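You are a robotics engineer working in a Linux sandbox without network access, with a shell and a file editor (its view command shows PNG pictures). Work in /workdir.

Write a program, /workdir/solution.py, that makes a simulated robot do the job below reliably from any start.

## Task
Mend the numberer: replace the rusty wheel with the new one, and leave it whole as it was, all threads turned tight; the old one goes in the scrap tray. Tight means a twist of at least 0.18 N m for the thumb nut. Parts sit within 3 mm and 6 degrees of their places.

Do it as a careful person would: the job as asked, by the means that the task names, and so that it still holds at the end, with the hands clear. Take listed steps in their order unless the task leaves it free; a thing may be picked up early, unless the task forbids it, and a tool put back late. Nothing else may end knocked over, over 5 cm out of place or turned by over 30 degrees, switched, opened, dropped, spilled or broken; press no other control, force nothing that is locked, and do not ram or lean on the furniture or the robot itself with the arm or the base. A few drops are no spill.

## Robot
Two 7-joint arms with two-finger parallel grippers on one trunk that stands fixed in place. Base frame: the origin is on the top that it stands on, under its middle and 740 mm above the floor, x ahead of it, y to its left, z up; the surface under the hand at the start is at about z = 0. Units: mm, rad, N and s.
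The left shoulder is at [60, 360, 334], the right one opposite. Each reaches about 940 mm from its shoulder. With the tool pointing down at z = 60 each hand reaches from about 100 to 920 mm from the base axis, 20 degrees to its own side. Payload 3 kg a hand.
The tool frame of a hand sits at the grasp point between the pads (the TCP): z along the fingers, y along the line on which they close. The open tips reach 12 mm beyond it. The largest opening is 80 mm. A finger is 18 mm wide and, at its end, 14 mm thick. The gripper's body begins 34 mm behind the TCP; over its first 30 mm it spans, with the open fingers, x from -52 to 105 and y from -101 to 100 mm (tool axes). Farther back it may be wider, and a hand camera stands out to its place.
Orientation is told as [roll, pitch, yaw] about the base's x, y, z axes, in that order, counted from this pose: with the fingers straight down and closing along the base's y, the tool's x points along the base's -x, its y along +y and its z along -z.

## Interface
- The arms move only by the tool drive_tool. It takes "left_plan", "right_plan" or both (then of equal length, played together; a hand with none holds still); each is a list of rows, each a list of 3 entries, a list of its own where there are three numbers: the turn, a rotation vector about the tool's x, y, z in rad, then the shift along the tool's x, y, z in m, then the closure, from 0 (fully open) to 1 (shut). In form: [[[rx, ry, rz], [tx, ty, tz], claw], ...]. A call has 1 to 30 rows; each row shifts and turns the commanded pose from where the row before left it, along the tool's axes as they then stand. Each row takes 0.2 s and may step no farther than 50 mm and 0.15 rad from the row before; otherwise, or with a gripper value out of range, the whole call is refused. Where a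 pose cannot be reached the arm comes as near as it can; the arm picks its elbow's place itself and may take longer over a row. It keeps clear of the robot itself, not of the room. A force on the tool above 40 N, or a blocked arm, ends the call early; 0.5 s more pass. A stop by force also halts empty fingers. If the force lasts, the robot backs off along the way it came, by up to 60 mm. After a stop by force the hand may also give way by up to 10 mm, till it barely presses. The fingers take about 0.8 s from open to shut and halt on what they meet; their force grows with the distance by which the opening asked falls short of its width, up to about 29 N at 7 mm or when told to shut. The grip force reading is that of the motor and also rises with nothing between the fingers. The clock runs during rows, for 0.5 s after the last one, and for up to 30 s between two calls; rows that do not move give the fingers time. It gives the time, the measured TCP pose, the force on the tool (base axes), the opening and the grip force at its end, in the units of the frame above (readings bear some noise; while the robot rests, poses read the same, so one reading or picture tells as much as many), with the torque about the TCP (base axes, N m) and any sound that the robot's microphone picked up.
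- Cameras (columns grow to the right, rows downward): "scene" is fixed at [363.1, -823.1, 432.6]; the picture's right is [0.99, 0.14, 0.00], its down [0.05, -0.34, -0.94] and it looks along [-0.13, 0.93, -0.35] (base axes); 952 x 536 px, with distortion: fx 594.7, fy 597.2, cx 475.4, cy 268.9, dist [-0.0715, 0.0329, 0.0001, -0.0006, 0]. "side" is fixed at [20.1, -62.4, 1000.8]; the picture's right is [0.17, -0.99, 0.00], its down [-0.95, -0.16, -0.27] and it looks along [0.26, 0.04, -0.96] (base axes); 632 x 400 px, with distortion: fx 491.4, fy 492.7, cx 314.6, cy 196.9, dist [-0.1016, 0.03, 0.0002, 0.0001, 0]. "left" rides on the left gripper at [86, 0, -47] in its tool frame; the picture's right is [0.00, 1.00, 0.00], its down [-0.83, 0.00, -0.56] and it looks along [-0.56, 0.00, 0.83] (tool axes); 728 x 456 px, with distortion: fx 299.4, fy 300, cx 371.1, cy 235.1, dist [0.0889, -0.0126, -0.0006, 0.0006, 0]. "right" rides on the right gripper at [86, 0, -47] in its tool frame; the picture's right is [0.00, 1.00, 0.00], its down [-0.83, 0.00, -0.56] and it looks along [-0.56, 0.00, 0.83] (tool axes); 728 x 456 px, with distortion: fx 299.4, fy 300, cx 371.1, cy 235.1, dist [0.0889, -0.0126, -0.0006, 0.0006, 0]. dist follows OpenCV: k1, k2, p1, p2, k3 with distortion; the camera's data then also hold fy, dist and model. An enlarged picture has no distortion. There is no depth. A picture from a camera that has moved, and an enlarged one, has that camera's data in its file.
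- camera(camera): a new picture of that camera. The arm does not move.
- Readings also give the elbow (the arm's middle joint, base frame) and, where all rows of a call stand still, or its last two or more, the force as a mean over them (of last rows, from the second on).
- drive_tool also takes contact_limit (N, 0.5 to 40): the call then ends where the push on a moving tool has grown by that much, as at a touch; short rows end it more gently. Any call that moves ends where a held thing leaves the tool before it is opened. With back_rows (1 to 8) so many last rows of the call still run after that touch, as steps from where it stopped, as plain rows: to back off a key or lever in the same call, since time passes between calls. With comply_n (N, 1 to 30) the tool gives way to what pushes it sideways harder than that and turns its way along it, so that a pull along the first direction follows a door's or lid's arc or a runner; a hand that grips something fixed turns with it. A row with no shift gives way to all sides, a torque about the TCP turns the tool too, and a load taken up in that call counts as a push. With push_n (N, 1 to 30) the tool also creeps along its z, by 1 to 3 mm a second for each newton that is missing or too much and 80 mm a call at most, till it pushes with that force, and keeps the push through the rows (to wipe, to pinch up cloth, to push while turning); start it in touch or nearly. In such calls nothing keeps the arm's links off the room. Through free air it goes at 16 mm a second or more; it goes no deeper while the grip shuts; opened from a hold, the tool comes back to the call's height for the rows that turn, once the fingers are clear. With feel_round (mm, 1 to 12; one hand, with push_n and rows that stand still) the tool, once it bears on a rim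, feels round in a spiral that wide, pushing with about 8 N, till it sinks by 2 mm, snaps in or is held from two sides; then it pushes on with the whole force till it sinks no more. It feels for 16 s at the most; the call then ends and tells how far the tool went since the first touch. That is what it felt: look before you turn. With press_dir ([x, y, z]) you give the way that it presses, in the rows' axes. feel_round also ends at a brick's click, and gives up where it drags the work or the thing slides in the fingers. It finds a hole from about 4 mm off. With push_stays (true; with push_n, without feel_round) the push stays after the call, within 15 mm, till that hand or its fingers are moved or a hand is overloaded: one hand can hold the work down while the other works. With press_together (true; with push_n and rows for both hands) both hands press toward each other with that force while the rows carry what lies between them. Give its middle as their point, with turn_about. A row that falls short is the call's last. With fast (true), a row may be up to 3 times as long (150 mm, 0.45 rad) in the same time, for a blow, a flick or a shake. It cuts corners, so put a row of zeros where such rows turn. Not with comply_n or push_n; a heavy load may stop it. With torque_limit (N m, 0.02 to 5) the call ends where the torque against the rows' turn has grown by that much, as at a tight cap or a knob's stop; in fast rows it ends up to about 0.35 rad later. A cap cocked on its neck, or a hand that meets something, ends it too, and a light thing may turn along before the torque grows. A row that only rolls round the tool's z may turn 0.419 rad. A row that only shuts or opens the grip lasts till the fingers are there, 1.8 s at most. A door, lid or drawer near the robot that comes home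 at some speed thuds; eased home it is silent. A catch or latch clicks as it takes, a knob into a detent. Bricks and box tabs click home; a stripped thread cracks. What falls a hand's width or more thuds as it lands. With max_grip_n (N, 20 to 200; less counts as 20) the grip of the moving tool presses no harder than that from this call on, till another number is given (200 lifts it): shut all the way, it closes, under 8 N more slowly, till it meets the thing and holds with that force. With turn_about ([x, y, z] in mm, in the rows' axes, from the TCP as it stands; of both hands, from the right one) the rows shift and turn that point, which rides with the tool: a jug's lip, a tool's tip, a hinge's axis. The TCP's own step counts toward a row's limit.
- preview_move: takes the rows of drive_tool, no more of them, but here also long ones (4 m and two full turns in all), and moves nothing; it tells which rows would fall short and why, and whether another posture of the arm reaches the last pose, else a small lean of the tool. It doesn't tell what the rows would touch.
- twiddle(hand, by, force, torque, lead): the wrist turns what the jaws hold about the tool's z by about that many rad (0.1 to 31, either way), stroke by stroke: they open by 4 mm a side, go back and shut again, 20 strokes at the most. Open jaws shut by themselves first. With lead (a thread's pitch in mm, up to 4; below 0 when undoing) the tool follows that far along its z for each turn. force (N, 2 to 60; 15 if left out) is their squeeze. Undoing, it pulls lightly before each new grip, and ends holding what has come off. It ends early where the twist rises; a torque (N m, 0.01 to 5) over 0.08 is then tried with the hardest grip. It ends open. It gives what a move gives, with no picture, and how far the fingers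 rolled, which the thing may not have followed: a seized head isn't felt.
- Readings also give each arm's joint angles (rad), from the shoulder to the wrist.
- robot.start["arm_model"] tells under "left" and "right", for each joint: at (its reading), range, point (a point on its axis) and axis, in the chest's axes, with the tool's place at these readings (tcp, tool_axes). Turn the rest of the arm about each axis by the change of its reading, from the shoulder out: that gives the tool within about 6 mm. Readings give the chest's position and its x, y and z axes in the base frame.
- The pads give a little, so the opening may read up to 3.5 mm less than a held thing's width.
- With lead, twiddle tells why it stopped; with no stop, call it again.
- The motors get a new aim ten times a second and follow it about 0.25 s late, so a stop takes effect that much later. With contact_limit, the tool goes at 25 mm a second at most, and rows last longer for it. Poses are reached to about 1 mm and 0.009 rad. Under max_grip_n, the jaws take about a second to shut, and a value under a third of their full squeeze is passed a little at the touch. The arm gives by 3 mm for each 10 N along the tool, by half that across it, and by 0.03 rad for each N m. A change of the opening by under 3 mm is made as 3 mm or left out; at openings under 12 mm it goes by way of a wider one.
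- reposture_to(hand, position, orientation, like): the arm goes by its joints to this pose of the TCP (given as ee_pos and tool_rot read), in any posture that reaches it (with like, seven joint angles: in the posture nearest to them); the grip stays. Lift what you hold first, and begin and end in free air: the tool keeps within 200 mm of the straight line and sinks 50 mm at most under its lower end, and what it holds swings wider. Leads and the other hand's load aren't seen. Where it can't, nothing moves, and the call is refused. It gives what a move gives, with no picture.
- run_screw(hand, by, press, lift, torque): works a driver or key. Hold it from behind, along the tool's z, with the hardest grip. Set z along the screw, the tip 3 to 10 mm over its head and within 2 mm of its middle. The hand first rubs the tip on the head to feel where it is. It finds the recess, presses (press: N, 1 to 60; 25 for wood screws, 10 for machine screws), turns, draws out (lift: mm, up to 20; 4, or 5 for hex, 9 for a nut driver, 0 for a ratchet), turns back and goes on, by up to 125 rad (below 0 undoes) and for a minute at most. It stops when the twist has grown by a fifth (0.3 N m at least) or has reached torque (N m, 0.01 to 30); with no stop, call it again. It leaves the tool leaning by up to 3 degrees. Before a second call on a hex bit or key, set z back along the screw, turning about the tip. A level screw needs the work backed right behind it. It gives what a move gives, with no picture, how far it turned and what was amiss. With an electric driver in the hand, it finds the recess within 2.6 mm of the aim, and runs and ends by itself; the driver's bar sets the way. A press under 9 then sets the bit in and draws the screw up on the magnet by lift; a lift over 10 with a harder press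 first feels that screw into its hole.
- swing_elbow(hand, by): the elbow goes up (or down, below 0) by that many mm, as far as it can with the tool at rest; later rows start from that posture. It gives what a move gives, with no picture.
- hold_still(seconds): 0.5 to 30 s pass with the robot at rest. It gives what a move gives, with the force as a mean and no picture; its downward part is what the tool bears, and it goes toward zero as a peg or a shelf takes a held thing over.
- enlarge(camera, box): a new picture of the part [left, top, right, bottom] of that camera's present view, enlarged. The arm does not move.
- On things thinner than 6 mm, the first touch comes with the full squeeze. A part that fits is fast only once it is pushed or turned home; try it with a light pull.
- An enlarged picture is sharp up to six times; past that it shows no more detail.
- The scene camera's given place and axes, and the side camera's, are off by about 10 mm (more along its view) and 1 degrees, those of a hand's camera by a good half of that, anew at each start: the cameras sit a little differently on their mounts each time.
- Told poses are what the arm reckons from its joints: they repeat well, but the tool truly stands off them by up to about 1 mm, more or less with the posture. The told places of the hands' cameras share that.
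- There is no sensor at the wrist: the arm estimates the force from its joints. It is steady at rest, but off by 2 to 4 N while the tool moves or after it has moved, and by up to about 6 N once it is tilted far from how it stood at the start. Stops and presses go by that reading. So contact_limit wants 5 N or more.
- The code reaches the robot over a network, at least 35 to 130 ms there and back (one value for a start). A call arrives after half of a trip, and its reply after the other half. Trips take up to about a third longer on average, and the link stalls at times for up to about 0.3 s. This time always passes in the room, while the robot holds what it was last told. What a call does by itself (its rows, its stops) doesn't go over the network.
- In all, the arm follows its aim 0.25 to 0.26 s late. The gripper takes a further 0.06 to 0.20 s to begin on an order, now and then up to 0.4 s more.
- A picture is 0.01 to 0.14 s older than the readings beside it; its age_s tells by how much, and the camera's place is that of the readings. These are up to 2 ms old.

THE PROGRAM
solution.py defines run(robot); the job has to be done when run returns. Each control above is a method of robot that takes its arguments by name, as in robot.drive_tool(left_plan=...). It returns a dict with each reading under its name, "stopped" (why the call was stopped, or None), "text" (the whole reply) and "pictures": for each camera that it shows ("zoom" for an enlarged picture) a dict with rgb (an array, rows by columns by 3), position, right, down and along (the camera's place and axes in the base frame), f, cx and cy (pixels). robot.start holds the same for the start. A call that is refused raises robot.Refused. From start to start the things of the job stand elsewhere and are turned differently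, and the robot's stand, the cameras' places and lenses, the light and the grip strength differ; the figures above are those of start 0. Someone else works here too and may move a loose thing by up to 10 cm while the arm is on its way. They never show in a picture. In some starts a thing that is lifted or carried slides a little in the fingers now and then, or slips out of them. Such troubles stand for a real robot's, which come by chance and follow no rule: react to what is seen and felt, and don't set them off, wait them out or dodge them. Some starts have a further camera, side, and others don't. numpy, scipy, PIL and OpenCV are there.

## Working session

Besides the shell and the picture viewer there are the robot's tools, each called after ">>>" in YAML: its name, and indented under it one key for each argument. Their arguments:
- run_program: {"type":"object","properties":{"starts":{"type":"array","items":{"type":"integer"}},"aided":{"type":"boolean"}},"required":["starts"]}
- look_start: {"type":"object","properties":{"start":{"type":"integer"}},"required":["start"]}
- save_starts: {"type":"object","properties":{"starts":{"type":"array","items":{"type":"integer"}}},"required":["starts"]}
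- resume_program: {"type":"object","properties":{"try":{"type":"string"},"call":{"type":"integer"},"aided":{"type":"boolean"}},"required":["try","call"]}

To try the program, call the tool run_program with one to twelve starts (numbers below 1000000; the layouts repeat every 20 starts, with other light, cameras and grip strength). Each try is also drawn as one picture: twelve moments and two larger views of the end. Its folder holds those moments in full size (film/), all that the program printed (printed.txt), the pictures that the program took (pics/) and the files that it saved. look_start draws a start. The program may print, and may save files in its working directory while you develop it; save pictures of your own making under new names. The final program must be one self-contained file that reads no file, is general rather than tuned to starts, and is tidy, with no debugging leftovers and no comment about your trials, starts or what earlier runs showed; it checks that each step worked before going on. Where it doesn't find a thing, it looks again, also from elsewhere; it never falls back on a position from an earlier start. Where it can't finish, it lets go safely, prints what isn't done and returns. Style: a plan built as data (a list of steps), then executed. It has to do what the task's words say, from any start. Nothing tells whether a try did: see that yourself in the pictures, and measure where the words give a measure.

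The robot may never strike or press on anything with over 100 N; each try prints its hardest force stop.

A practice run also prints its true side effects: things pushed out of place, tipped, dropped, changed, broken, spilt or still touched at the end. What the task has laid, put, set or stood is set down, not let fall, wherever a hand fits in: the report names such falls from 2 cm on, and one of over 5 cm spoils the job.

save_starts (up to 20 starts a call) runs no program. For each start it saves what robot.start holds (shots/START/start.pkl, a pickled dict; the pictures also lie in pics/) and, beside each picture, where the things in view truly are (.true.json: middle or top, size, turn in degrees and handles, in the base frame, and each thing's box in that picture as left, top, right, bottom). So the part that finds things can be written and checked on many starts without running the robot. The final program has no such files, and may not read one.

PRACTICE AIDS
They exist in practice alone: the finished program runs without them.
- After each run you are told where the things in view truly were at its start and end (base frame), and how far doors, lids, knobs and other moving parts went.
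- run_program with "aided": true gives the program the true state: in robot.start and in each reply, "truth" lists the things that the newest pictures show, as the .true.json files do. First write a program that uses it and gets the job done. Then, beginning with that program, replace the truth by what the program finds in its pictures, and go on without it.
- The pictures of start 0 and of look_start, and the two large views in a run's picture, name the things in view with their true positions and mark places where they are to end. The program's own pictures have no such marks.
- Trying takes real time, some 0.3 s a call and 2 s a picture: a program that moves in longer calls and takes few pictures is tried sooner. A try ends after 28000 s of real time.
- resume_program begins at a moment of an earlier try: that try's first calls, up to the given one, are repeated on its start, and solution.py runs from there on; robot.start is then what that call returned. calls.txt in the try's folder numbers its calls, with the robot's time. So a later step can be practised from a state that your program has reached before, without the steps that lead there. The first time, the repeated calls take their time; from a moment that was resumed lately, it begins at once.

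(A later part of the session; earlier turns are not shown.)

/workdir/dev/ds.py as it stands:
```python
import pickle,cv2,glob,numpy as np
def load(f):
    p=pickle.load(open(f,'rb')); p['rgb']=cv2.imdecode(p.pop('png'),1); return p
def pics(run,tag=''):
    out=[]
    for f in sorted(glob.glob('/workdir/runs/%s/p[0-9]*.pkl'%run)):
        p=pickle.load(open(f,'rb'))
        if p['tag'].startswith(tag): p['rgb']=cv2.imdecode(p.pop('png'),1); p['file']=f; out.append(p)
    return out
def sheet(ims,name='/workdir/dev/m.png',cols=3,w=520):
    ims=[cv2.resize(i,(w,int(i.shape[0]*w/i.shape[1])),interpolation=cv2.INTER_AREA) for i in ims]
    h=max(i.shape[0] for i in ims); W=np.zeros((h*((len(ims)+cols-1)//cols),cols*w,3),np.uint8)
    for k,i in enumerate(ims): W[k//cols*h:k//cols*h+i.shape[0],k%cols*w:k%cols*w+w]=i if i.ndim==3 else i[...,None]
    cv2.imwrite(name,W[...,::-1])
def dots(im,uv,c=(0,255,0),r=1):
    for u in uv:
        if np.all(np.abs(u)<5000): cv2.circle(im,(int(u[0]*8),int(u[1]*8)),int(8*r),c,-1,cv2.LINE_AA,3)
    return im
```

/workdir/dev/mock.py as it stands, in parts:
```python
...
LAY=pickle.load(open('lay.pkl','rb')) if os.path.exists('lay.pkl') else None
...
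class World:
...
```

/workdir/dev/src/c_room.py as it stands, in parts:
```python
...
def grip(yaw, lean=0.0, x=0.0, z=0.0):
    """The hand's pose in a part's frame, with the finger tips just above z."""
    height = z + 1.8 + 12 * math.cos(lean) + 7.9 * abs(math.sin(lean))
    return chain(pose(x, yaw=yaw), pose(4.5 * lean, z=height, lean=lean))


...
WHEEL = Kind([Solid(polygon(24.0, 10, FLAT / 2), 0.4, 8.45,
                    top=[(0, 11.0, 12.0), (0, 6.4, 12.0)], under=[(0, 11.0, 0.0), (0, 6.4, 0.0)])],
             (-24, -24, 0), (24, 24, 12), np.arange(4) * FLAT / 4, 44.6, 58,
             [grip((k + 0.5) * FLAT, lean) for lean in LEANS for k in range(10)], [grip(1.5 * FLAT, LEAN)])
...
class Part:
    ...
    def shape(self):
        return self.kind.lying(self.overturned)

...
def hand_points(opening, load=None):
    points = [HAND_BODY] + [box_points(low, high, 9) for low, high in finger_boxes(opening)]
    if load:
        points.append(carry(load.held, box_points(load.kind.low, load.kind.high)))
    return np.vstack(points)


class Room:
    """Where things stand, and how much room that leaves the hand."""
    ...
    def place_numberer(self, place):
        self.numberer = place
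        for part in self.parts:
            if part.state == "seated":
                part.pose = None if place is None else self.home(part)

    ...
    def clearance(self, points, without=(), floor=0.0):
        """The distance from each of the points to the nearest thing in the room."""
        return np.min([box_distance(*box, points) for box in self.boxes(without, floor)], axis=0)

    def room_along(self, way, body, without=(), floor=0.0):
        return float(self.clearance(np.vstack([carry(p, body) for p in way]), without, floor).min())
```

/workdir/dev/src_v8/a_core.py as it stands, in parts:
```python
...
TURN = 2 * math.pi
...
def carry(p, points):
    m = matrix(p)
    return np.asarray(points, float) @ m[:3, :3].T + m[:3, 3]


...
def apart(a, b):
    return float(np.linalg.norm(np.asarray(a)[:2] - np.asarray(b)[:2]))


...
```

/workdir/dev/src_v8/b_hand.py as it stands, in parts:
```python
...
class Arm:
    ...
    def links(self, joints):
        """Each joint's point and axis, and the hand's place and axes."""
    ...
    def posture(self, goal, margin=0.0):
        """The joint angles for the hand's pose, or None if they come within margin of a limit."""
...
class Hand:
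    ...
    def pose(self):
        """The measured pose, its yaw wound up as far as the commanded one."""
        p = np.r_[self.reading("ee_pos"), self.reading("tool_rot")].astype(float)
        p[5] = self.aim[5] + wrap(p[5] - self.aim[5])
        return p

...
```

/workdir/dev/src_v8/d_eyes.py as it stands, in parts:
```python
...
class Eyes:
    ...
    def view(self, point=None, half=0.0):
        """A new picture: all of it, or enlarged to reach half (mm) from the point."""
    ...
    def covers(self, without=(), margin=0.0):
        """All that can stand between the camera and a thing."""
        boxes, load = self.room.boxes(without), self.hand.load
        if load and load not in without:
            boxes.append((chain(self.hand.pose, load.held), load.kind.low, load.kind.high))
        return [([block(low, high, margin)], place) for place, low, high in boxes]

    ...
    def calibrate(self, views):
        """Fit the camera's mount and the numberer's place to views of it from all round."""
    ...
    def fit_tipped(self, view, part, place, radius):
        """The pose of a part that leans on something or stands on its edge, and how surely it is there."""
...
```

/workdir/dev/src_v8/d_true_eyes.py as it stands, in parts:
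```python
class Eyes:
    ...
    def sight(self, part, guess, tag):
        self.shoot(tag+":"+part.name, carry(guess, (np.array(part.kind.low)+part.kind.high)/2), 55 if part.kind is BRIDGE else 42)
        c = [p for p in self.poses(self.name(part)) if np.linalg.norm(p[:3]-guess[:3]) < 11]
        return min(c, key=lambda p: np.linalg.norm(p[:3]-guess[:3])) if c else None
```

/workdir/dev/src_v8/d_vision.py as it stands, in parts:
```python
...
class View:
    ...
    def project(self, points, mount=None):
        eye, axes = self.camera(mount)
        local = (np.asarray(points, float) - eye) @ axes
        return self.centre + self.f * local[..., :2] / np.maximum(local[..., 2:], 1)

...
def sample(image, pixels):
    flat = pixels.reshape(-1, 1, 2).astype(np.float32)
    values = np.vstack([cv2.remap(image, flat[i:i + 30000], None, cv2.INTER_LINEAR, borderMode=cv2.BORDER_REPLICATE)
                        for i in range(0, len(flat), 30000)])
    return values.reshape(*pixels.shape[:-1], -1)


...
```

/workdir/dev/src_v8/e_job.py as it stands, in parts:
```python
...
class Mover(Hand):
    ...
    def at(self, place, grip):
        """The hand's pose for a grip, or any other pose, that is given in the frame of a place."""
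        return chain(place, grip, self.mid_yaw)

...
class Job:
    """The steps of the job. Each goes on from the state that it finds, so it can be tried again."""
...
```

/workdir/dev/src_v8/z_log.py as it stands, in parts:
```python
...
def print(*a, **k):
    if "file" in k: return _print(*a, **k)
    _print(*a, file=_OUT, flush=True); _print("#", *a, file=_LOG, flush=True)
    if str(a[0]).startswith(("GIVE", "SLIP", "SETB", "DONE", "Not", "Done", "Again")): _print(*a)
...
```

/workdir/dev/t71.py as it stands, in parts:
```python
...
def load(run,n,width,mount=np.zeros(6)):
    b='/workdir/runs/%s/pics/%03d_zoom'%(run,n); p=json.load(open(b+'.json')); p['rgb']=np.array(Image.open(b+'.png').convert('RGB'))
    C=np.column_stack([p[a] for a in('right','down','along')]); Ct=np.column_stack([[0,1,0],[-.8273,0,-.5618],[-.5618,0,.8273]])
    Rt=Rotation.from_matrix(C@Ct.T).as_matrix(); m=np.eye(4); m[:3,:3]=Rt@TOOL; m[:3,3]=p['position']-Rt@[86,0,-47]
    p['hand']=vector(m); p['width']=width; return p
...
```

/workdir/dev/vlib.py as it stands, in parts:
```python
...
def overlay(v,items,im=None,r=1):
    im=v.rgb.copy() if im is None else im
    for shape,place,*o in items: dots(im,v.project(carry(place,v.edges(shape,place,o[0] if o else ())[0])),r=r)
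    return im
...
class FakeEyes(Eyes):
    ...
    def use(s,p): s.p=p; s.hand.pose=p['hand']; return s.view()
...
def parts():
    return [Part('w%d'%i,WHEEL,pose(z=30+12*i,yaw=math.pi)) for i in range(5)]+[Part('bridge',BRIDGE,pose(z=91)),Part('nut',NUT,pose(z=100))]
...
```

```bash
cd /workdir; grep -H "not where it was" runs/*/printed.txt | sed 's/runs.//; s/.printed.txt//' | uniq -c; cat > dev/t73.py <<'E'
from vlib import *
import glob
# how far did things move by themselves in the logged runs
for run in sorted(glob.glob('/workdir/runs/0[234]*_start*')):
    fs=sorted(glob.glob(run+'/p[0-9]*.pkl'))
    if len(fs)<25 or not os.path.exists(run+'/printed.txt') or 'not where' not in open(run+'/printed.txt').read(): continue
    seen=[]
    for f in fs:
        p=pickle.load(open(f,'rb'))
        for t in p['truth']:
            c=t.get('centre')
            if c and c[2]<12 and not any(n==t['name'] and apart(c,q)<8 for n,q,_ in seen): seen.append((t['name'],np.round(c[:2]).tolist(),int(p['clock'])))
    print(os.path.basename(run),[(n[:5],q,t) for n,q,t in seen])
E
cd dev; python t73.py
```

```text
      1 025_start11:Again, as the new wheel is not where it was.
      1 025_start19:Again, as the new wheel is not where it was.
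      1 026_start7:Again, as the new wheel is not where it was.
      1 028_start15:Again, as the new wheel is not where it was.
      1 028_start5:Again, as the thumb nut is not where it was.
      1 028_start6:Again, as the bridge is not where it was.
      1 029_start12:Again, as the thumb nut is not where it was.
      1 032_start42:Again, as the new wheel is not where it was.
      1 032_start48:Again, as the new wheel is not where it was.
      1 033_start43:Again, as the new wheel is not where it was.
      1 035_start61:Again, as the wheel 4 is not where it was.
      1 036_start60:Again, as the new wheel is not where it was.
      1 036_start70:Again, as the wheel 4 is not where it was.
      1 037_start66:Again, as the wheel 5 is not where it was.
     11 037_start72:Again, as the wheel 4 is not where it was.
      1 037_start72:Not done, as the wheel 4 is not where it was: put on the wheel 4; put on the wheel 5; put on the bridge; put on the thumb nut; tighten the thumb nut
      1 037_start78:Again, as the new wheel is not where it was.
      1 038_start5:Again, as the thumb nut is not where it was.
      5 039_start14:Again, as the bridge is not where it was.
      1 039_start5:Again, as the bridge is not where it was.
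      1 040_start0:Again, as the thumb nut is not where it was.
      1 040_start14:Again, as the wheel 4 is not where it was.
      2 040_start5:Again, as the thumb nut is not where it was.
      1 042_start85:Again, as the wheel 4 is not where it was.
      1 042_start90:Again, as the wheel 4 is not where it was.
      1 042_start91:Again, as the thumb nut is not where it was.
      1 043_start109:Again, as the new wheel is not where it was.
      1 044_start112:Again, as the new wheel is not where it was.
      1 044_start112:Again, as the wheel 4 is not where it was.
025_start11 [('wheel', [274.0, -277.0], 6), ('thumb', [282.0, -20.0], 249), ('brass', [299.0, 79.0], 268), ('wheel', [399.0, -160.0], 290), ('wheel', [280.0, -121.0], 311), ('rusty', [350.0, 306.0], 340), ('wheel', [241.0, -249.0], 357), ('wheel', [233.0, -242.0], 368), ('wheel', [480.0, -220.0], 399)]
025_start19 [('wheel', [214.0, -82.0], 7), ('thumb', [299.0, 160.0], 253), ('brass', [278.0, -161.0], 273), ('wheel', [200.0, 181.0], 300), ('wheel', [460.0, 301.0], 327), ('rusty', [295.0, 359.0], 357), ('wheel', [272.0, -90.0], 400), ('wheel', [311.0, -98.0], 412)]
026_start7 [('wheel', [270.0, -228.0], 6), ('thumb', [236.0, -100.0], 272), ('brass', [360.0, -300.0], 296), ('wheel', [335.0, 75.0], 328), ('wheel', [161.0, -175.0], 387), ('rusty', [228.0, 212.0], 426), ('wheel', [260.0, -226.0], 459), ('wheel', [299.0, -164.0], 543)]
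028_start15 [('wheel', [288.0, -171.0], 7), ('thumb', [283.0, -74.0], 290), ('brass', [408.0, -174.0], 311), ('wheel', [259.0, 26.0], 338), ('wheel', [484.0, 175.0], 362), ('rusty', [319.0, 168.0], 393), ('wheel', [388.0, -271.0], 425), ('wheel', [431.0, -306.0], 443), ('wheel', [233.0, 23.0], 569)]
028_start5 [('wheel', [229.0, -129.0], 8), ('thumb', [385.0, -225.0], 275), ('brass', [460.0, -301.0], 301), ('wheel', [260.0, 0.0], 329), ('wheel', [359.0, 100.0], 354), ('rusty', [481.0, 193.0], 388), ('thumb', [338.0, -197.0], 551), ('thumb', [311.0, -180.0], 564), ('thumb', [260.0, -101.0], 617)]
028_start6 [('wheel', [256.0, -203.0], 6), ('thumb', [235.0, -100.0], 275), ('brass', [385.0, -225.0], 298), ('wheel', [385.0, -325.0], 329), ('wheel', [409.0, 300.0], 360), ('rusty', [263.0, 167.0], 397), ('wheel', [260.0, -225.0], 433), ('brass', [442.0, -240.0], 556), ('brass', [455.0, -244.0], 567)]
029_start12 [('wheel', [150.0, -210.0], 8), ('thumb', [334.0, -175.0], 269), ('brass', [360.0, -275.0], 294), ('wheel', [259.0, 150.0], 321), ('thumb', [159.0, 150.0], 595)]
032_start42 [('wheel', [289.0, -205.0], 8), ('thumb', [234.0, -100.0], 270), ('brass', [410.0, -225.0], 292), ('wheel', [360.0, 124.0], 320), ('wheel', [210.0, 49.0], 344), ('rusty', [244.0, 196.0], 376), ('wheel', [410.0, -325.0], 406), ('wheel', [354.0, -323.0], 422), ('wheel', [325.0, -322.0], 441)]
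032_start48 [('wheel', [298.0, -181.0], 9), ('thumb', [410.0, -175.0], 269), ('brass', [379.0, -279.0], 293), ('wheel', [260.0, 99.0], 331), ('wheel', [385.0, 75.0], 357), ('rusty', [259.0, 257.0], 392), ('wheel', [286.0, -229.0], 412), ('wheel', [280.0, -254.0], 437), ('wheel', [260.0, -225.0], 514), ('brass', [375.0, -290.0], 644)]
033_start43 [('wheel', [500.0, -72.0], 8), ('thumb', [285.0, -75.0], 272), ('brass', [366.0, -175.0], 293), ('wheel', [260.0, 25.0], 329), ('wheel', [460.0, -225.0], 354), ('rusty', [466.0, 201.0], 385), ('wheel', [524.0, -22.0], 396), ('wheel', [360.0, -276.0], 441), ('brass', [381.0, -225.0], 564)]
035_start61 [('wheel', [179.0, -102.0], 13), ('thumb', [361.0, -225.0], 299), ('brass', [435.0, -300.0], 324), ('wheel', [260.0, 100.0], 353), ('wheel', [185.0, 0.0], 383), ('rusty', [396.0, 217.0], 417), ('wheel', [160.0, -100.0], 443), ('wheel', [201.0, -60.0], 448), ('wheel', [211.0, -49.0], 500)]
036_start60 [('wheel', [285.0, 45.0], 13), ('thumb', [360.0, -225.0], 276), ('brass', [360.0, -325.0], 302), ('wheel', [185.0, 100.0], 333), ('wheel', [185.0, 199.0], 362), ('rusty', [372.0, 192.0], 931), ('thumb', [360.0, -200.0], 989)]
036_start70 [('wheel', [199.0, -150.0], 11), ('thumb', [360.0, -225.0], 276), ('brass', [360.0, -325.0], 303), ('wheel', [286.0, 75.0], 332), ('wheel', [186.0, 0.0], 362), ('wheel', [238.0, -28.0], 466), ('wheel', [255.0, -38.0], 484), ('wheel', [261.0, -225.0], 580), ('rusty', [335.0, 218.0], 616), ('wheel', [160.0, -125.0], 649), ('wheel', [186.0, -125.0], 776)]
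037_start66 [('wheel', [256.0, -203.0], 11), ('thumb', [236.0, -100.0], 280), ('brass', [386.0, -225.0], 303), ('wheel', [410.0, -325.0], 334), ('wheel', [385.0, 300.0], 365), ('wheel', [283.0, -301.0], 768), ('rusty', [264.0, 169.0], 807), ('wheel', [210.0, -200.0], 840), ('wheel', [261.0, -223.0], 975)]
037_start72 [('wheel', [150.0, -210.0], 13), ('thumb', [334.0, -175.0], 286), ('brass', [360.0, -276.0], 316), ('wheel', [259.0, 150.0], 346), ('wheel', [160.0, 174.0], 375), ('thumb', [302.0, -144.0], 468), ('wheel', [259.0, -225.0], 571), ('rusty', [412.0, 301.0], 613), ('wheel', [160.0, -125.0], 655), ('wheel', [160.0, -176.0], 695)]
037_start78 [('wheel', [392.0, -203.0], 13), ('thumb', [286.0, -75.0], 278), ('brass', [460.0, 75.0], 301), ('wheel', [261.0, 25.0], 331), ('wheel', [185.0, -50.0], 358), ('wheel', [435.0, -300.0], 552), ('rusty', [278.0, 213.0], 592), ('wheel', [437.0, -215.0], 606), ('wheel', [452.0, -219.0], 625), ('wheel', [361.0, -225.0], 657), ('wheel', [411.0, -250.0], 792), ('wheel', [385.0, -225.0], 825), ('thumb', [373.0, -224.0], 997)]
038_start5 [('wheel', [229.0, -129.0], 14), ('thumb', [385.0, -226.0], 308), ('brass', [460.0, -301.0], 335), ('wheel', [260.0, 0.0], 365), ('wheel', [359.0, 100.0], 391), ('wheel', [354.0, 142.0], 468)]
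039_start14 [('wheel', [271.0, -181.0], 13), ('thumb', [285.0, -75.0], 286), ('brass', [386.0, -174.0], 310), ('wheel', [260.0, 25.0], 339), ('wheel', [185.0, -51.0], 365), ('wheel', [407.0, -117.0], 458), ('wheel', [386.0, -275.0], 497), ('wheel', [443.0, 186.0], 527)]
039_start5 [('wheel', [229.0, -129.0], 14), ('thumb', [385.0, -226.0], 284), ('brass', [460.0, -300.0], 312), ('wheel', [259.0, -1.0], 341), ('wheel', [360.0, 99.0], 367), ('wheel', [406.0, -152.0], 462), ('wheel', [399.0, -173.0], 493), ('wheel', [284.0, -225.0], 536), ('wheel', [405.0, 146.0], 567)]
040_start0 [('wheel', [285.0, 45.0], 13), ('thumb', [360.0, -225.0], 286), ('brass', [360.0, -325.0], 317), ('wheel', [185.0, 99.0], 349), ('wheel', [211.0, 199.0], 378), ('wheel', [306.0, -153.0], 472), ('wheel', [293.0, -172.0], 564), ('wheel', [535.0, 225.0], 622), ('wheel', [465.0, 203.0], 757), ('wheel', [261.0, -226.0], 803), ('brass', [351.0, 16.0], 991), ('thumb', [340.0, -286.0], 1040), ('thumb', [360.0, -200.0], 1095)]
040_start14 [('wheel', [271.0, -181.0], 13), ('thumb', [284.0, -75.0], 287), ('brass', [385.0, -174.0], 315), ('wheel', [260.0, 24.0], 344), ('wheel', [485.0, 125.0], 369), ('wheel', [406.0, -107.0], 436), ('wheel', [385.0, -275.0], 603), ('wheel', [490.0, 184.0], 618), ('wheel', [235.0, 24.0], 678), ('brass', [439.0, 71.0], 828), ('brass', [561.0, 324.0], 866), ('thumb', [374.0, -121.0], 1036)]
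040_start5 [('wheel', [229.0, -129.0], 14), ('thumb', [386.0, -226.0], 288), ('brass', [460.0, -300.0], 320), ('wheel', [260.0, 0.0], 350), ('wheel', [360.0, 100.0], 375), ('wheel', [406.0, -164.0], 470), ('wheel', [285.0, -225.0], 518), ('wheel', [408.0, 135.0], 552)]
042_start85 [('wheel', [229.0, -129.0], 14), ('thumb', [387.0, -226.0], 310), ('brass', [459.0, -300.0], 343), ('wheel', [260.0, 0.0], 375), ('wheel', [285.0, -226.0], 444), ('rusty', [488.0, 195.0], 478), ('wheel', [235.0, -100.0], 516), ('wheel', [221.0, -232.0], 556), ('wheel', [260.0, -100.0], 609)]
042_start90 [('wheel', [199.0, -150.0], 13), ('thumb', [360.0, -226.0], 295), ('brass', [361.0, -326.0], 329), ('wheel', [286.0, 75.0], 361), ('wheel', [185.0, -1.0], 395), ('rusty', [332.0, 221.0], 433), ('wheel', [160.0, -126.0], 474), ('wheel', [215.0, 54.0], 528), ('wheel', [228.0, 77.0], 544), ('wheel', [211.0, -125.0], 590), ('wheel', [185.0, -150.0], 630)]
042_start91 [('wheel', [274.0, -277.0], 13), ('thumb', [286.0, -75.0], 294), ('brass', [361.0, -175.0], 323), ('wheel', [261.0, 25.0], 354), ('wheel', [360.0, 150.0], 381), ('rusty', [348.0, 308.0], 416), ('wheel', [386.0, -275.0], 460), ('thumb', [243.0, -107.0], 620)]
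```

```bash
cd /workdir/dev; cat > t74.py <<'E'
from mock import *
import mock
job=Job(Robot); mock.W=World(job,LAY[12],np.random.default_rng(0),0)
room=job.room; part=job.spare; part.state='loose'; H=job.hand
def why(s,p,margin):
    j=s.arm.posture(p,-9)
    if j is None: return 'I'
    if s.arm.posture(p,margin) is None:
        ins=np.minimum(j-s.arm.limits[:,0],s.arm.limits[:,1]-j); ins[3]*=4; return 'j%d'%(ins.argmin()+1)
    fa=np.linspace(*s.arm.links(j)[0][3:5],7)
    if room.clearance(fa).min()<80: return 'F'
    if np.linalg.norm(s.other_shoulder-fa[-1],axis=1).min()<195: return 'S'
    if np.linalg.norm(s.other_hand-carry(p,(0,0,240)),axis=1).min()<185: return 'H'
    return 'ok'
x,y=map(float,sys.argv[1:3]); body=hand_points(0)
for H in (job.hand,job.helper):
  print(H.side,'  ',''.join('%9.1f'%w for w in np.arange(-6,6)*TURN/12))
  for lean in (-.9,-.66,-.4,0,.35,.5,.66,.8,.95,1.1):
    row=''
    for k in range(-6,6):
        p=H.at(pose(x,y),grip(k*TURN/12,lean,z=11))
        row+='%5d %-3s'%(room.room_along([p],body,[part],11.5),why(H,p,.1))
    print('%5.2f'%lean,row)
print(job.hand.arm.limits)
E
python t74.py 64 -187; python t74.py 64 187
```

```text
left         -3.1     -2.6     -2.1     -1.6     -1.0     -0.5      0.0      0.5      1.0      1.6      2.1      2.6
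-0.90    -9 ok    -1 ok   -20 F    -35 j6   -40 j7   -22 j7    -9 j7   -46 j7   -65 j7   -65 F    -58 F    -39 S  
-0.66    -9 ok     0 F    -16 F    -14 j6   -19 j7    -5 j7    -9 j7   -39 j7   -49 j7   -54 F    -49 F    -39 S  
-0.40    -9 F      2 F      0 j6    -9 j6     0 j6     2 j7    -9 j7   -26 j7   -34 j7   -43 F    -34 F    -26 F  
 0.00    -9 F     -8 F     -2 F     17 F     -2 F     -8 F     -9 F     -8 j7   -12 j7   -17 F    -12 F     -8 F  
 0.35    -9 F    -23 F    -31 F    -28 F    -31 F    -23 F     -9 F      1 F      2 j6    11 j6     2 j6     1 F  
 0.50    -9 F    -33 F    -43 F    -50 F    -43 F    -33 F     -9 F      0 F     -6 F     -6 j6   -12 F      0 F  
 0.66    -9 F    -39 F    -49 F    -53 F    -49 F    -39 S     -9 ok     0 F    -16 F    -14 j6   -19 F     -5 F  
 0.80    -9 F    -48 F    -69 F    -56 F    -52 F    -37 S     -9 ok    -3 ok   -19 F    -22 j6   -37 F    -18 F  
 0.95    -9 F    -49 F    -65 F    -65 F    -57 F    -38 ok    -9 ok    -3 ok   -20 F    -44 j6   -44 F    -23 F  
 1.10    -9 F    -50 F    -66 F    -62 F    -55 F    -38 ok    -9 ok    -2 ok   -20 ok   -44 j6   -47 F    -25 F  
right         -3.1     -2.6     -2.1     -1.6     -1.0     -0.5      0.0      0.5      1.0      1.6      2.1      2.6
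-0.90    -9 j4    -1 ok   -20 ok   -35 F    -40 j7   -22 j7    -9 j7   -46 j7   -65 j7   -65 I    -58 j4   -39 j4 
-0.66    -9 j4     0 j4   -16 ok   -14 ok   -19 j7    -5 j7    -9 j7   -39 j7   -49 j7   -54 j6   -49 j4   -39 j4 
-0.40    -9 j4     2 j4     0 j4    -9 j4     0 j7     2 j7    -9 j7   -26 j7   -34 j7   -43 j6   -34 j4   -26 j4 
 0.00    -9 j4    -8 j4    -2 j4    16 j4    -2 j4    -8 j4    -9 j4    -8 j4   -12 j4   -17 j4   -12 j4    -8 j4 
 0.35    -9 j4   -23 j4   -31 j4   -28 j6   -31 j4   -23 j4    -9 j4     1 j4     2 j4    11 j4     2 j4     1 j4 
 0.50    -9 j4   -33 j4   -43 j4   -50 j6   -43 j4   -33 j4    -9 j4     0 j4    -6 j4    -5 j4   -12 j4     0 j4 
 0.66    -9 j4   -39 j4   -49 j4   -54 j6   -49 j4   -39 j4    -9 j4     0 j4   -16 ok   -14 ok   -19 j4    -5 j4 
 0.80    -9 j4   -48 j4   -69 j4   -56 I    -52 j4   -37 j4    -9 j4    -3 ok   -19 ok   -22 F    -37 ok   -18 ok 
 0.95    -9 j4   -49 j4   -65 j4   -65 I    -57 j4   -38 j4    -9 ok    -3 ok   -20 ok   -44 F    -44 F    -23 ok 
 1.10    -9 ok   -50 j4   -66 j4   -62 j4   -55 j4   -38 j4    -9 ok    -2 ok   -20 ok   -44 F    -47 F    -25 ok 
[[-2.86  2.86]
 [-1.73  1.73]
 [-2.86  2.86]
 [ 0.1   3.04]
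 [-2.86  2.86]
 [ 0.1   3.12]
 [-3.65  2.08]]
left         -3.1     -2.6     -2.1     -1.6     -1.0     -0.5      0.0      0.5      1.0      1.6      2.1      2.6
-0.90    -9 ok   -39 j4   -58 j4   -65 j6   -65 j7   -46 j7    -9 j7   -22 j7   -40 j7   -35 F    -20 ok    -1 ok 
-0.66    -9 j4   -39 j4   -49 j4   -54 j6   -49 j7   -39 j7    -9 j7    -5 j7   -19 j7   -14 ok   -16 ok     0 ok 
-0.40    -9 j4   -26 j4   -34 j4   -43 j6   -34 j7   -26 j7    -9 j7     2 j7     0 j7    -9 j4     0 j4     2 j4 
 0.00    -9 j4    -8 j4   -12 j4   -17 j4   -12 j4    -8 j4    -9 j4    -8 j4    -2 j4    16 j4    -2 j4    -8 j4 
 0.35    -9 j4     1 j4     2 j4    11 j4     2 j4     1 j4    -9 j4   -23 j4   -31 j4   -28 j6   -31 j4   -23 j4 
 0.50    -9 j4     0 j4   -12 j4    -5 j4    -6 j4     0 j4    -9 j4   -33 j4   -43 j4   -50 j6   -43 j4   -33 j4 
 0.66    -9 j4    -5 ok   -19 ok   -14 ok   -16 ok     0 ok    -9 j4   -39 j4   -49 j4   -53 j6   -49 j4   -39 j4 
 0.80    -9 ok   -18 ok   -37 ok   -22 ok   -19 ok    -3 ok    -9 ok   -37 j4   -52 j4   -56 j6   -69 j4   -48 j4 
 0.95    -9 ok   -23 ok   -44 F    -44 F    -20 ok    -3 ok    -9 ok   -38 j4   -57 j4   -65 I    -65 j4   -49 j4 
 1.10    -9 ok   -25 ok   -47 F    -44 F    -20 ok    -2 ok    -9 ok   -38 ok   -55 j4   -62 j4   -66 j4   -50 F  
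right         -3.1     -2.6     -2.1     -1.6     -1.0     -0.5      0.0      0.5      1.0      1.6      2.1      2.6
-0.90    -9 F    -39 F    -58 F    -65 F    -65 j7   -46 j7    -9 j7   -22 j7   -40 j7   -35 j6   -20 F     -1 F  
-0.66    -9 F    -39 F    -49 F    -54 F    -49 j7   -39 j7    -9 j7    -5 j7   -19 j7   -14 j6   -16 F      0 F  
-0.40    -9 F    -26 F    -34 F    -43 F    -34 j7   -26 j7    -9 j7     2 F      0 I     -9 j6     0 F      2 F  
 0.00    -9 F     -8 F    -12 F    -17 F    -12 j7    -8 F     -9 F     -8 F     -2 F     17 F     -2 F     -8 F  
 0.35    -9 F      1 F      2 I     11 j7     2 F      1 F     -9 F    -23 F    -31 F    -28 F    -31 F    -23 F  
 0.50    -9 F      0 F    -12 j6    -6 j6    -6 F      0 F     -9 F    -33 F    -43 F    -50 F    -43 F    -33 F  
 0.66    -9 F     -5 F    -19 F    -14 j6   -16 F      0 F     -9 F    -39 F    -49 F    -53 F    -49 F    -39 F  
 0.80    -9 F    -18 F    -37 F    -22 j6   -19 F     -3 F     -9 F    -37 F    -52 F    -56 F    -69 F    -48 F  
 0.95    -9 F    -23 F    -44 F    -44 j6   -20 F     -3 F     -9 ok   -38 F    -57 F    -65 F    -65 F    -49 F  
 1.10    -9 F    -25 F    -47 F    -44 j6   -20 F     -2 ok    -9 ok   -38 ok   -55 F    -62 F    -66 F    -50 F  
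[[-2.86  2.86]
 [-1.73  1.73]
 [-2.86  2.86]
 [ 0.1   3.04]
 [-2.86  2.86]
 [ 0.1   3.12]
 [-3.65  2.08]]
```

View /workdir/runs/044_start112/film/07_1324s.png

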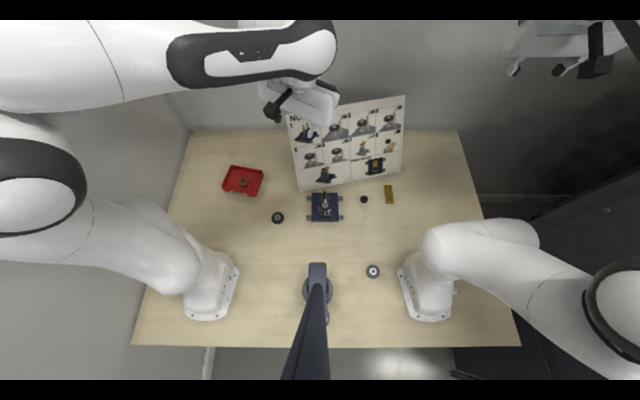

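View /workdir/start0/pics/000_scene.png

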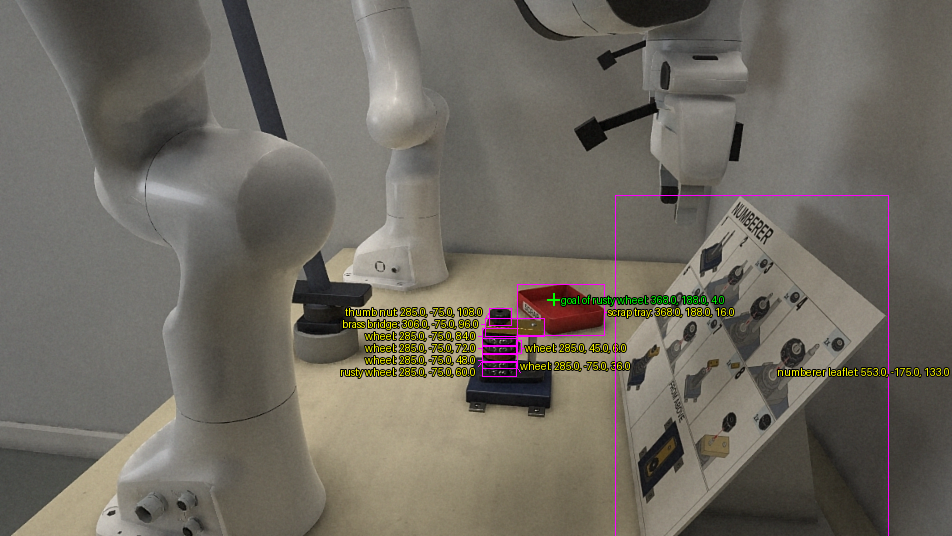

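```bash
cd /workdir/dev; cat > t75.py <<'E'
from vlib import *
import json,glob
from PIL import Image
fs=sorted(glob.glob('/workdir/runs/044_start112/pics/*_zoom.json'),key=lambda f:int(os.path.basename(f).split('_')[0]))
T=[l.split() for l in open('/workdir/runs/044_start112/calls.txt') if 'enlarge' in l]
print(len(fs),len(T))
for f,t in zip(fs,T):
    if 430<float(t[1])<1330:
        p=json.load(open(f)); R=np.column_stack([p[a] for a in('right','down','along')]); r=R@[(364-p['cx'])/p['f'],(228-p['cy'])/p['f'],1]; c=p['position']-r*(p['position'][2]-6)/r[2]
        print(os.path.basename(f)[:4],t[0],t[1],np.round(p['position']).astype(int),int(p['f']),c[:2].round().astype(int),end=' | ')
E
python t75.py
```

```text
418 418
225_ 198 433.6 [361 238 255] 311 [351 236] | 236_ 208 445.9 [ 102 -222  134] 615 [ 146 -208] | 247_ 219 463.1 [ 292 -200  484] 311 [ 308 -210] | 248_ 220 464.2 [ 292 -200  485] 1664 [  88 -183] | 263_ 234 480.5 [340  70 477] 311 [426  59] | 264_ 235 481.7 [340  70 477] 1529 [177 374] | 265_ 236 486.0 [340  70 477] 1676 [ 364 -245] | 266_ 237 490.8 [340  70 477] 1633 [ 325 -248] | 267_ 238 495.5 [340  70 477] 1650 [364 222] | 269_ 239 500.6 [340  70 477] 1682 [433 210] | 270_ 240 505.2 [340  70 477] 1713 [482 260] | 271_ 241 510.1 [340  70 477] 1017 [299 -25] | 272_ 242 515.4 [340  70 477] 1078 [414 297] | 273_ 243 523.2 [340  70 477] 1233 [299 -86] | 275_ 244 529.9 [340  70 477] 1229 [300  41] | 278_ 247 538.5 [340 -70 477] 311 [426 -81] | 279_ 248 539.9 [340 -70 477] 1656 [370 229] | 280_ 249 544.6 [340 -70 477] 1708 [428 217] | 281_ 250 549.7 [340 -70 477] 1762 [480 259] | 282_ 251 554.4 [340 -70 477] 1535 [180 301] | 284_ 252 559.1 [340 -70 477] 1531 [ 174 -368] | 285_ 253 563.4 [340 -70 477] 1558 [191 160] | 286_ 254 568.5 [340 -70 477] 1010 [300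 -24] | 287_ 255 573.5 [340 -70 477] 1099 [416 308] | 288_ 256 582.4 [340 -70 477] 1229 [302 -90] | 289_ 257 589.3 [340 -70 477] 1236 [302  39] | 294_ 261 599.3 [197   0 483] 311 [236 -11] | 295_ 262 600.5 [198   0 483] 1718 [356 233] | 296_ 263 604.8 [198   0 483] 1642 [  85 -181] | 311_ 277 620.9 [340  71 477] 311 [425  59] | 312_ 278 622.2 [340  71 477] 1676 [ 362 -246] | 313_ 279 626.8 [340  71 477] 1631 [366 221] | 314_ 280 631.7 [340  71 477] 1529 [177 372] | 315_ 281 636.5 [340  71 477] 1682 [433 209] | 316_ 282 641.4 [340  71 477] 1554 [ 176 -325] | 317_ 283 645.7 [340  71 477] 1713 [482 262] | 318_ 284 650.1 [340  71 477] 1016 [299 -26] | 319_ 285 655.0 [340  71 477] 1078 [413 297] | 321_ 286 663.1 [340  71 477] 1233 [298 -88] | 322_ 287 669.9 [340  71 477] 1229 [301  41] | 325_ 290 678.8 [339 -70 477] 311 [425 -79] | 326_ 291 680.0 [340 -70 477] 1674 [361 233] | 327_ 292 684.8 [340 -70 477] 1739 [479 260] | 328_ 293 689.6 [340 -70 477] 1558 [191 163] | 330_ 294 694.3 [340 -70 477] 1529 [ 175 -372] | 331_ 295 699.2 [340 -70 477] 1550 [177 304] | 332_ 296 704.1 [340 -70 477] 1633 [ 361 -248] | 333_ 297 709.5 [340 -70 477] 1014 [301 -23] | 334_ 298 714.4 [340 -70 477] 1098 [416 309] | 335_ 299 722.9 [340 -70 477] 1229 [301 -89] | 336_ 300 729.1 [340 -70 477] 1224 [302  40] | 341_ 304 739.6 [197   0 483] 311 [236 -10] | 342_ 305 741.0 [197   0 483] 1718 [356 237] | 343_ 306 745.9 [197   0 483] 1641 [  85 -180] | 352_ 315 756.7 [166  93 255] 1126 [164 177] | 355_ 318 759.1 [266  69 255] 1126 [264 153] | 361_ 324 765.8 [ 364 -273  256] 919 [ 358 -273] | 372_ 334 782.2 [ 318 -224  325] 1659 [ 338 -172] | 385_ 347 799.8 [340  71 477] 311 [426  59] | 386_ 348 801.1 [340  71 477] 1631 [365 225] | 387_ 349 806.1 [340  71 477] 1650 [ 326 -248] | 388_ 350 811.4 [340  71 477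] 1529 [176 371] | 389_ 351 816.1 [340  71 477] 1677 [ 374 -245] | 391_ 352 820.9 [340  71 477] 1536 [ 181 -325] | 392_ 353 824.8 [340  71 477] 1661 [434 210] | 393_ 354 829.6 [340  71 477] 1016 [299 -26] | 394_ 355 834.1 [340  71 477] 1070 [415 298] | 395_ 356 841.8 [340  71 477] 1233 [299 -86] | 396_ 357 847.7 [340  71 477] 1222 [301  42] | 399_ 360 855.8 [340 -70 477] 311 [426 -81] | 400_ 361 857.0 [340 -70 477] 1677 [371 230] | 401_ 362 861.5 [340 -70 477] 1687 [416 220] | 403_ 363 865.9 [340 -70 477] 1749 [486 287] | 404_ 364 870.5 [340 -70 477] 1739 [477 250] | 405_ 365 875.2 [340 -70 477] 1652 [ 362 -248] | 406_ 366 880.1 [340 -70 477] 1531 [ 176 -367] | 407_ 367 884.3 [340 -70 477] 1010 [301 -23] | 408_ 368 888.9 [340 -70 477] 1098 [417 307] | 409_ 369 896.6 [340 -70 477] 1228 [302 -89] | 410_ 370 902.8 [340 -70 477] 1235 [303  39] | 415_ 374 912.5 [198   0 483] 311 [238 -12] | 416_ 375 913.7 [198   0 483] 1718 [357 237] | 417_ 376 918.0 [198   0 483] 1642 [  86 -180] | 431_ 390 933.8 [340  70 477] 311 [426  59] | 432_ 391 935.0 [339  70 477] 1656 [ 367 -245] | 433_ 392 939.3 [340  70 477] 1650 [ 326 -248] | 434_ 393 944.0 [340  70 477] 1652 [367 222] | 435_ 394 948.5 [339  70 477] 1529 [177 377] | 436_ 395 952.7 [340  70 477] 1682 [430 210] | 437_ 396 957.2 [339  70 477] 1713 [482 257] | 438_ 397 961.9 [339  70 477] 1017 [299 -25] | 440_ 398 966.7 [340  70 477] 1078 [414 297] | 441_ 399 973.9 [340  70 477] 1233 [298 -87] | 442_ 400 979.9 [340  70 477] 1229 [301  41] | 445_ 403 988.0 [339 -70 477] 311 [426 -80] | 446_ 404 989.1 [339 -70 477] 1655 [360 232] | 447_ 405 993.7 [339 -70 477] 1687 [415 219] | 448_ 406 998.7 [339 -70 477] 1739 [479 256] | 449_ 407 1003.3 [339 -70 477] 1749 [485 284] | 450_ 408 1008.0 [339 -70 477] 1535 [179 301] | 451_ 409 1012.3 [339 -70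 477] 1633 [ 365 -248] | 452_ 410 1016.8 [339 -70 477] 1010 [300 -23] | 454_ 411 1021.8 [339 -70 477] 1099 [414 308] | 455_ 412 1030.2 [339 -70 477] 1229 [300 -90] | 456_ 413 1036.6 [339 -70 477] 1225 [302  39] | 460_ 417 1046.3 [197   0 482] 311 [236 -11] | 461_ 418 1047.6 [198   0 482] 1718 [356 233] | 462_ 419 1052.4 [198   0 482] 1642 [  86 -181] | 476_ 433 1068.7 [340  70 477] 311 [426  58] | 477_ 434 1069.9 [340  70 477] 1677 [ 372 -246] | 478_ 435 1074.9 [340  70 477] 1529 [178 379] | 480_ 436 1079.5 [340  70 477] 1631 [364 222] | 481_ 437 1084.2 [340  70 477] 1663 [422 212] | 482_ 438 1089.3 [340  70 477] 1554 [ 177 -325] | 483_ 439 1093.6 [340  70 477] 1713 [482 260] | 484_ 440 1098.5 [340  70 477] 1016 [299 -26] | 485_ 441 1103.6 [340  70 477] 1078 [413 297] | 486_ 442 1111.3 [340  70 477] 1233 [299 -88] | 487_ 443 1117.9 [340  70 477] 1229 [301  41] | 490_ 446 1126.8 [339 -70 477] 311 [425 -82] | 491_ 447 1128.0 [339 -70 477] 1676 [370 230] | 492_ 448 1132.8 [339 -70 477] 1686 [428 218] | 494_ 449 1137.6 [339 -70 477] 1737 [477 248] | 495_ 450 1142.3 [339 -70 477] 1535 [181 301] | 496_ 451 1146.9 [339 -70 477] 1546 [ 173 -374] | 497_ 452 1151.7 [339 -70 477] 1560 [191 163] | 520_ 475 1191.7 [197   0 483] 311 [236 -11] | 521_ 476 1193.0 [197   0 482] 1668 [195 146] | 531_ 485 1203.1 [149 202 125] 604 [186 156] | 536_ 490 1211.4 [148 201 130] 492 [191 150] | 550_ 504 1229.5 [ 294 -194  125] 601 [ 239 -179] | 558_ 512 1237.7 [236 -90  96] 562 [ 238 -170] | 563_ 517 1246.1 [235 -89 101] 480 [ 240 -194] | 570_ 524 1255.7 [235 -89  97] 569 [ 238 -169] | 580_ 533 1265.1 [ 269 -185  141] 616 [ 238 -179] | 591_ 544 1280.5 [307   2 241] 496 [286 -38] | 599_ 552 1294.2 [306   4 240] 947 [285 -33] | 606_ 559 1301.2 [140 202 141] 615 [161 179] | 617_ 570 1318.4 [292 180 485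] 311 [307 170] | 618_ 571 1319.6 [292 180 486] 1682 [  82 -182] | 
```

```bash
cd /workdir/dev; cat > t76.py <<'E'
from t71 import *
import glob
run='044_start112'
def calib(run,N,ns):
    room=Room(parts()); room.place_numberer(N); E=FakeEyes(room)
    V=[view(load(run,n,80),np.zeros(6)) for n in ns]; room.place_numberer(E.calibrate(V)); return E
if __name__=='__main__':
    ns=sorted(int(os.path.basename(f)[:3]) for f in glob.glob('/workdir/runs/%s/pics/*_zoom.json'%run)); print(ns[:14])
    E=calib(run,pose(285,-25),ns[3:11]); print(E.mount,E.room.numberer); np.save('m112.npy',E.mount)
    room=E.room; E.rust_limit=.3
    room.parts[:]=[Part('w4',WHEEL,None,'loose',pose(160,175)),Part('w5',WHEEL,None,'loose',pose(260,150))]; sp=Part('new',WHEEL,None,'lost'); room.tray=pose(413,299,yaw=-1.8)
    ims=[]
    for n in (285,328,497):
        v=E.use(load(run,n,80)); r=E.sight(sp,pose(191,163),25,WHEEL.yaws); print(n,r, r is not None and carry(r,WHEEL.middle))
        t,s=E.fit_tipped(v,sp,pose(191,163),40); print('  ',t,s,carry(t,WHEEL.middle))
        ims.append(overlay(v,[(WHEEL.shape,t,E.covers([sp],-.5))]))
    ims+= [load(run,n,80)['rgb'] for n in (490,520,296)]
    sheet(ims)
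E
python t76.py
```

```text
[18, 21, 22, 29, 34, 38, 44, 47, 53, 58, 65, 80, 84, 85]
[-4.17  4.46  2.89  3.07  5.94 -6.32] [285.15 -25.46   0.     0.     0.    -0.  ]
285 None False
   [162.55 173.    13.13   3.13  -0.01   0.63] 0.7360315979881057 [162.61 172.98   7.13]
328 [158.81 177.69  17.32   1.21  -0.09   0.67] [162.16 173.17  19.41]
   [158.81 177.69  17.32   1.21  -0.09   0.67] 0.711724290892544 [162.16 173.17  19.41]
497 None False
   [162.53 173.04  13.06   3.13  -0.01   0.64] 0.6965136472706079 [162.58 173.02   7.06]
```

View /workdir/dev/m.png

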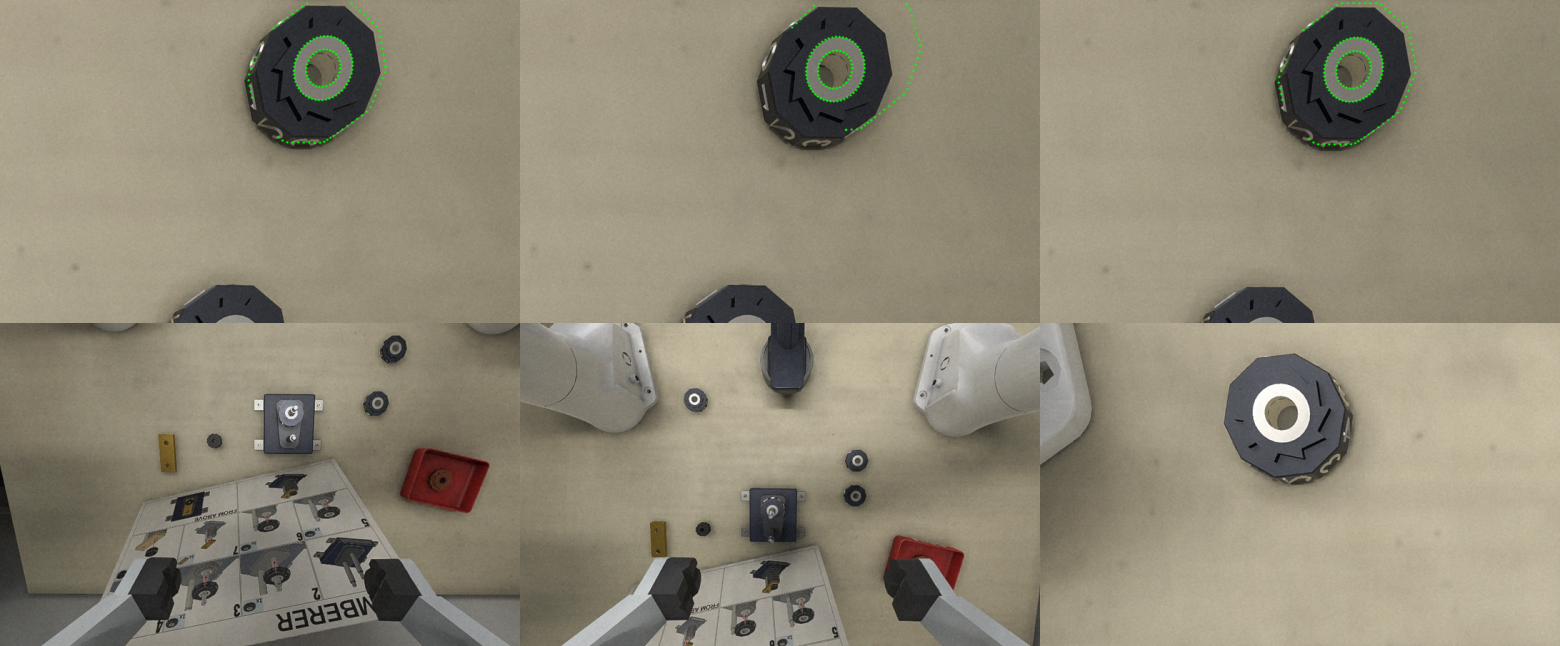

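```bash
cd /workdir/dev; cat > t77.py <<'E'
from t71 import *
run='044_start112'; m=np.load('m112.npy')
v=view(load(run,520,80),m)
def rect(v,z,xs=(-80,200),ys=(-480,480),s=1.6):
    G=np.stack(np.meshgrid(np.arange(*ys,1/s),np.arange(*xs,1/s)),-1); P=np.dstack([G[...,1],G[...,0],G[...,0]*0+z])
    im=sample(v.rgb,v.project(P)).copy()
    for x in range(xs[0],xs[1],20): cv2.line(im,(0,int((x-xs[0])*s)),(im.shape[1],int((x-xs[0])*s)),(0,160,0) if x%100 else (255,0,0),1); cv2.putText(im,str(x),(0,int((x-xs[0])*s)),0,.35,(0,0,255))
    for y in range(ys[0],ys[1],20): cv2.line(im,(int((y-ys[0])*s),0),(int((y-ys[0])*s),im.shape[0]),(0,160,0) if y%100 else (255,0,0),1)
    return im
Image.fromarray(np.vstack([rect(v,0),rect(v,90)])).save('m.png')
import json
p=json.load(open('../start0/pics/000_scene.json')); im=np.array(Image.open('../shots/0/pics/000_scene.png').convert('RGB'))
K=np.array([[p['f'],0,p['cx']],[0,p['fy'],p['cy']],[0,0,1]]); im=cv2.undistort(im,K,np.array(p['dist']))
R=np.column_stack([p[a] for a in('right','down','along')]); out=[]
for y in (0,-360,360):
    s=1.5; G=np.stack(np.meshgrid(np.arange(-140,200,1/s),np.arange(560,-20,-1/s)),-1); P=np.dstack([G[...,0],G[...,0]*0+y,G[...,1]])
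    L=(P-p['position'])@R; o=sample(im,np.array([p['cx'],p['cy']])+[p['f'],p['fy']]*L[...,:2]/L[...,2:]).copy()
    for x in range(-140,200,20): cv2.line(o,(int((x+140)*s),0),(int((x+140)*s),999),(0,160,0) if x%100 else (255,0,0),1)
    for z in range(0,560,20): cv2.line(o,(0,int((560-z)*s)),(999,int((560-z)*s)),(0,160,0) if z%100 else (255,0,0),1)
    out.append(o)
Image.fromarray(np.hstack(out)).save('m2.png')
E
python t77.py
```

```text
(no output)
```

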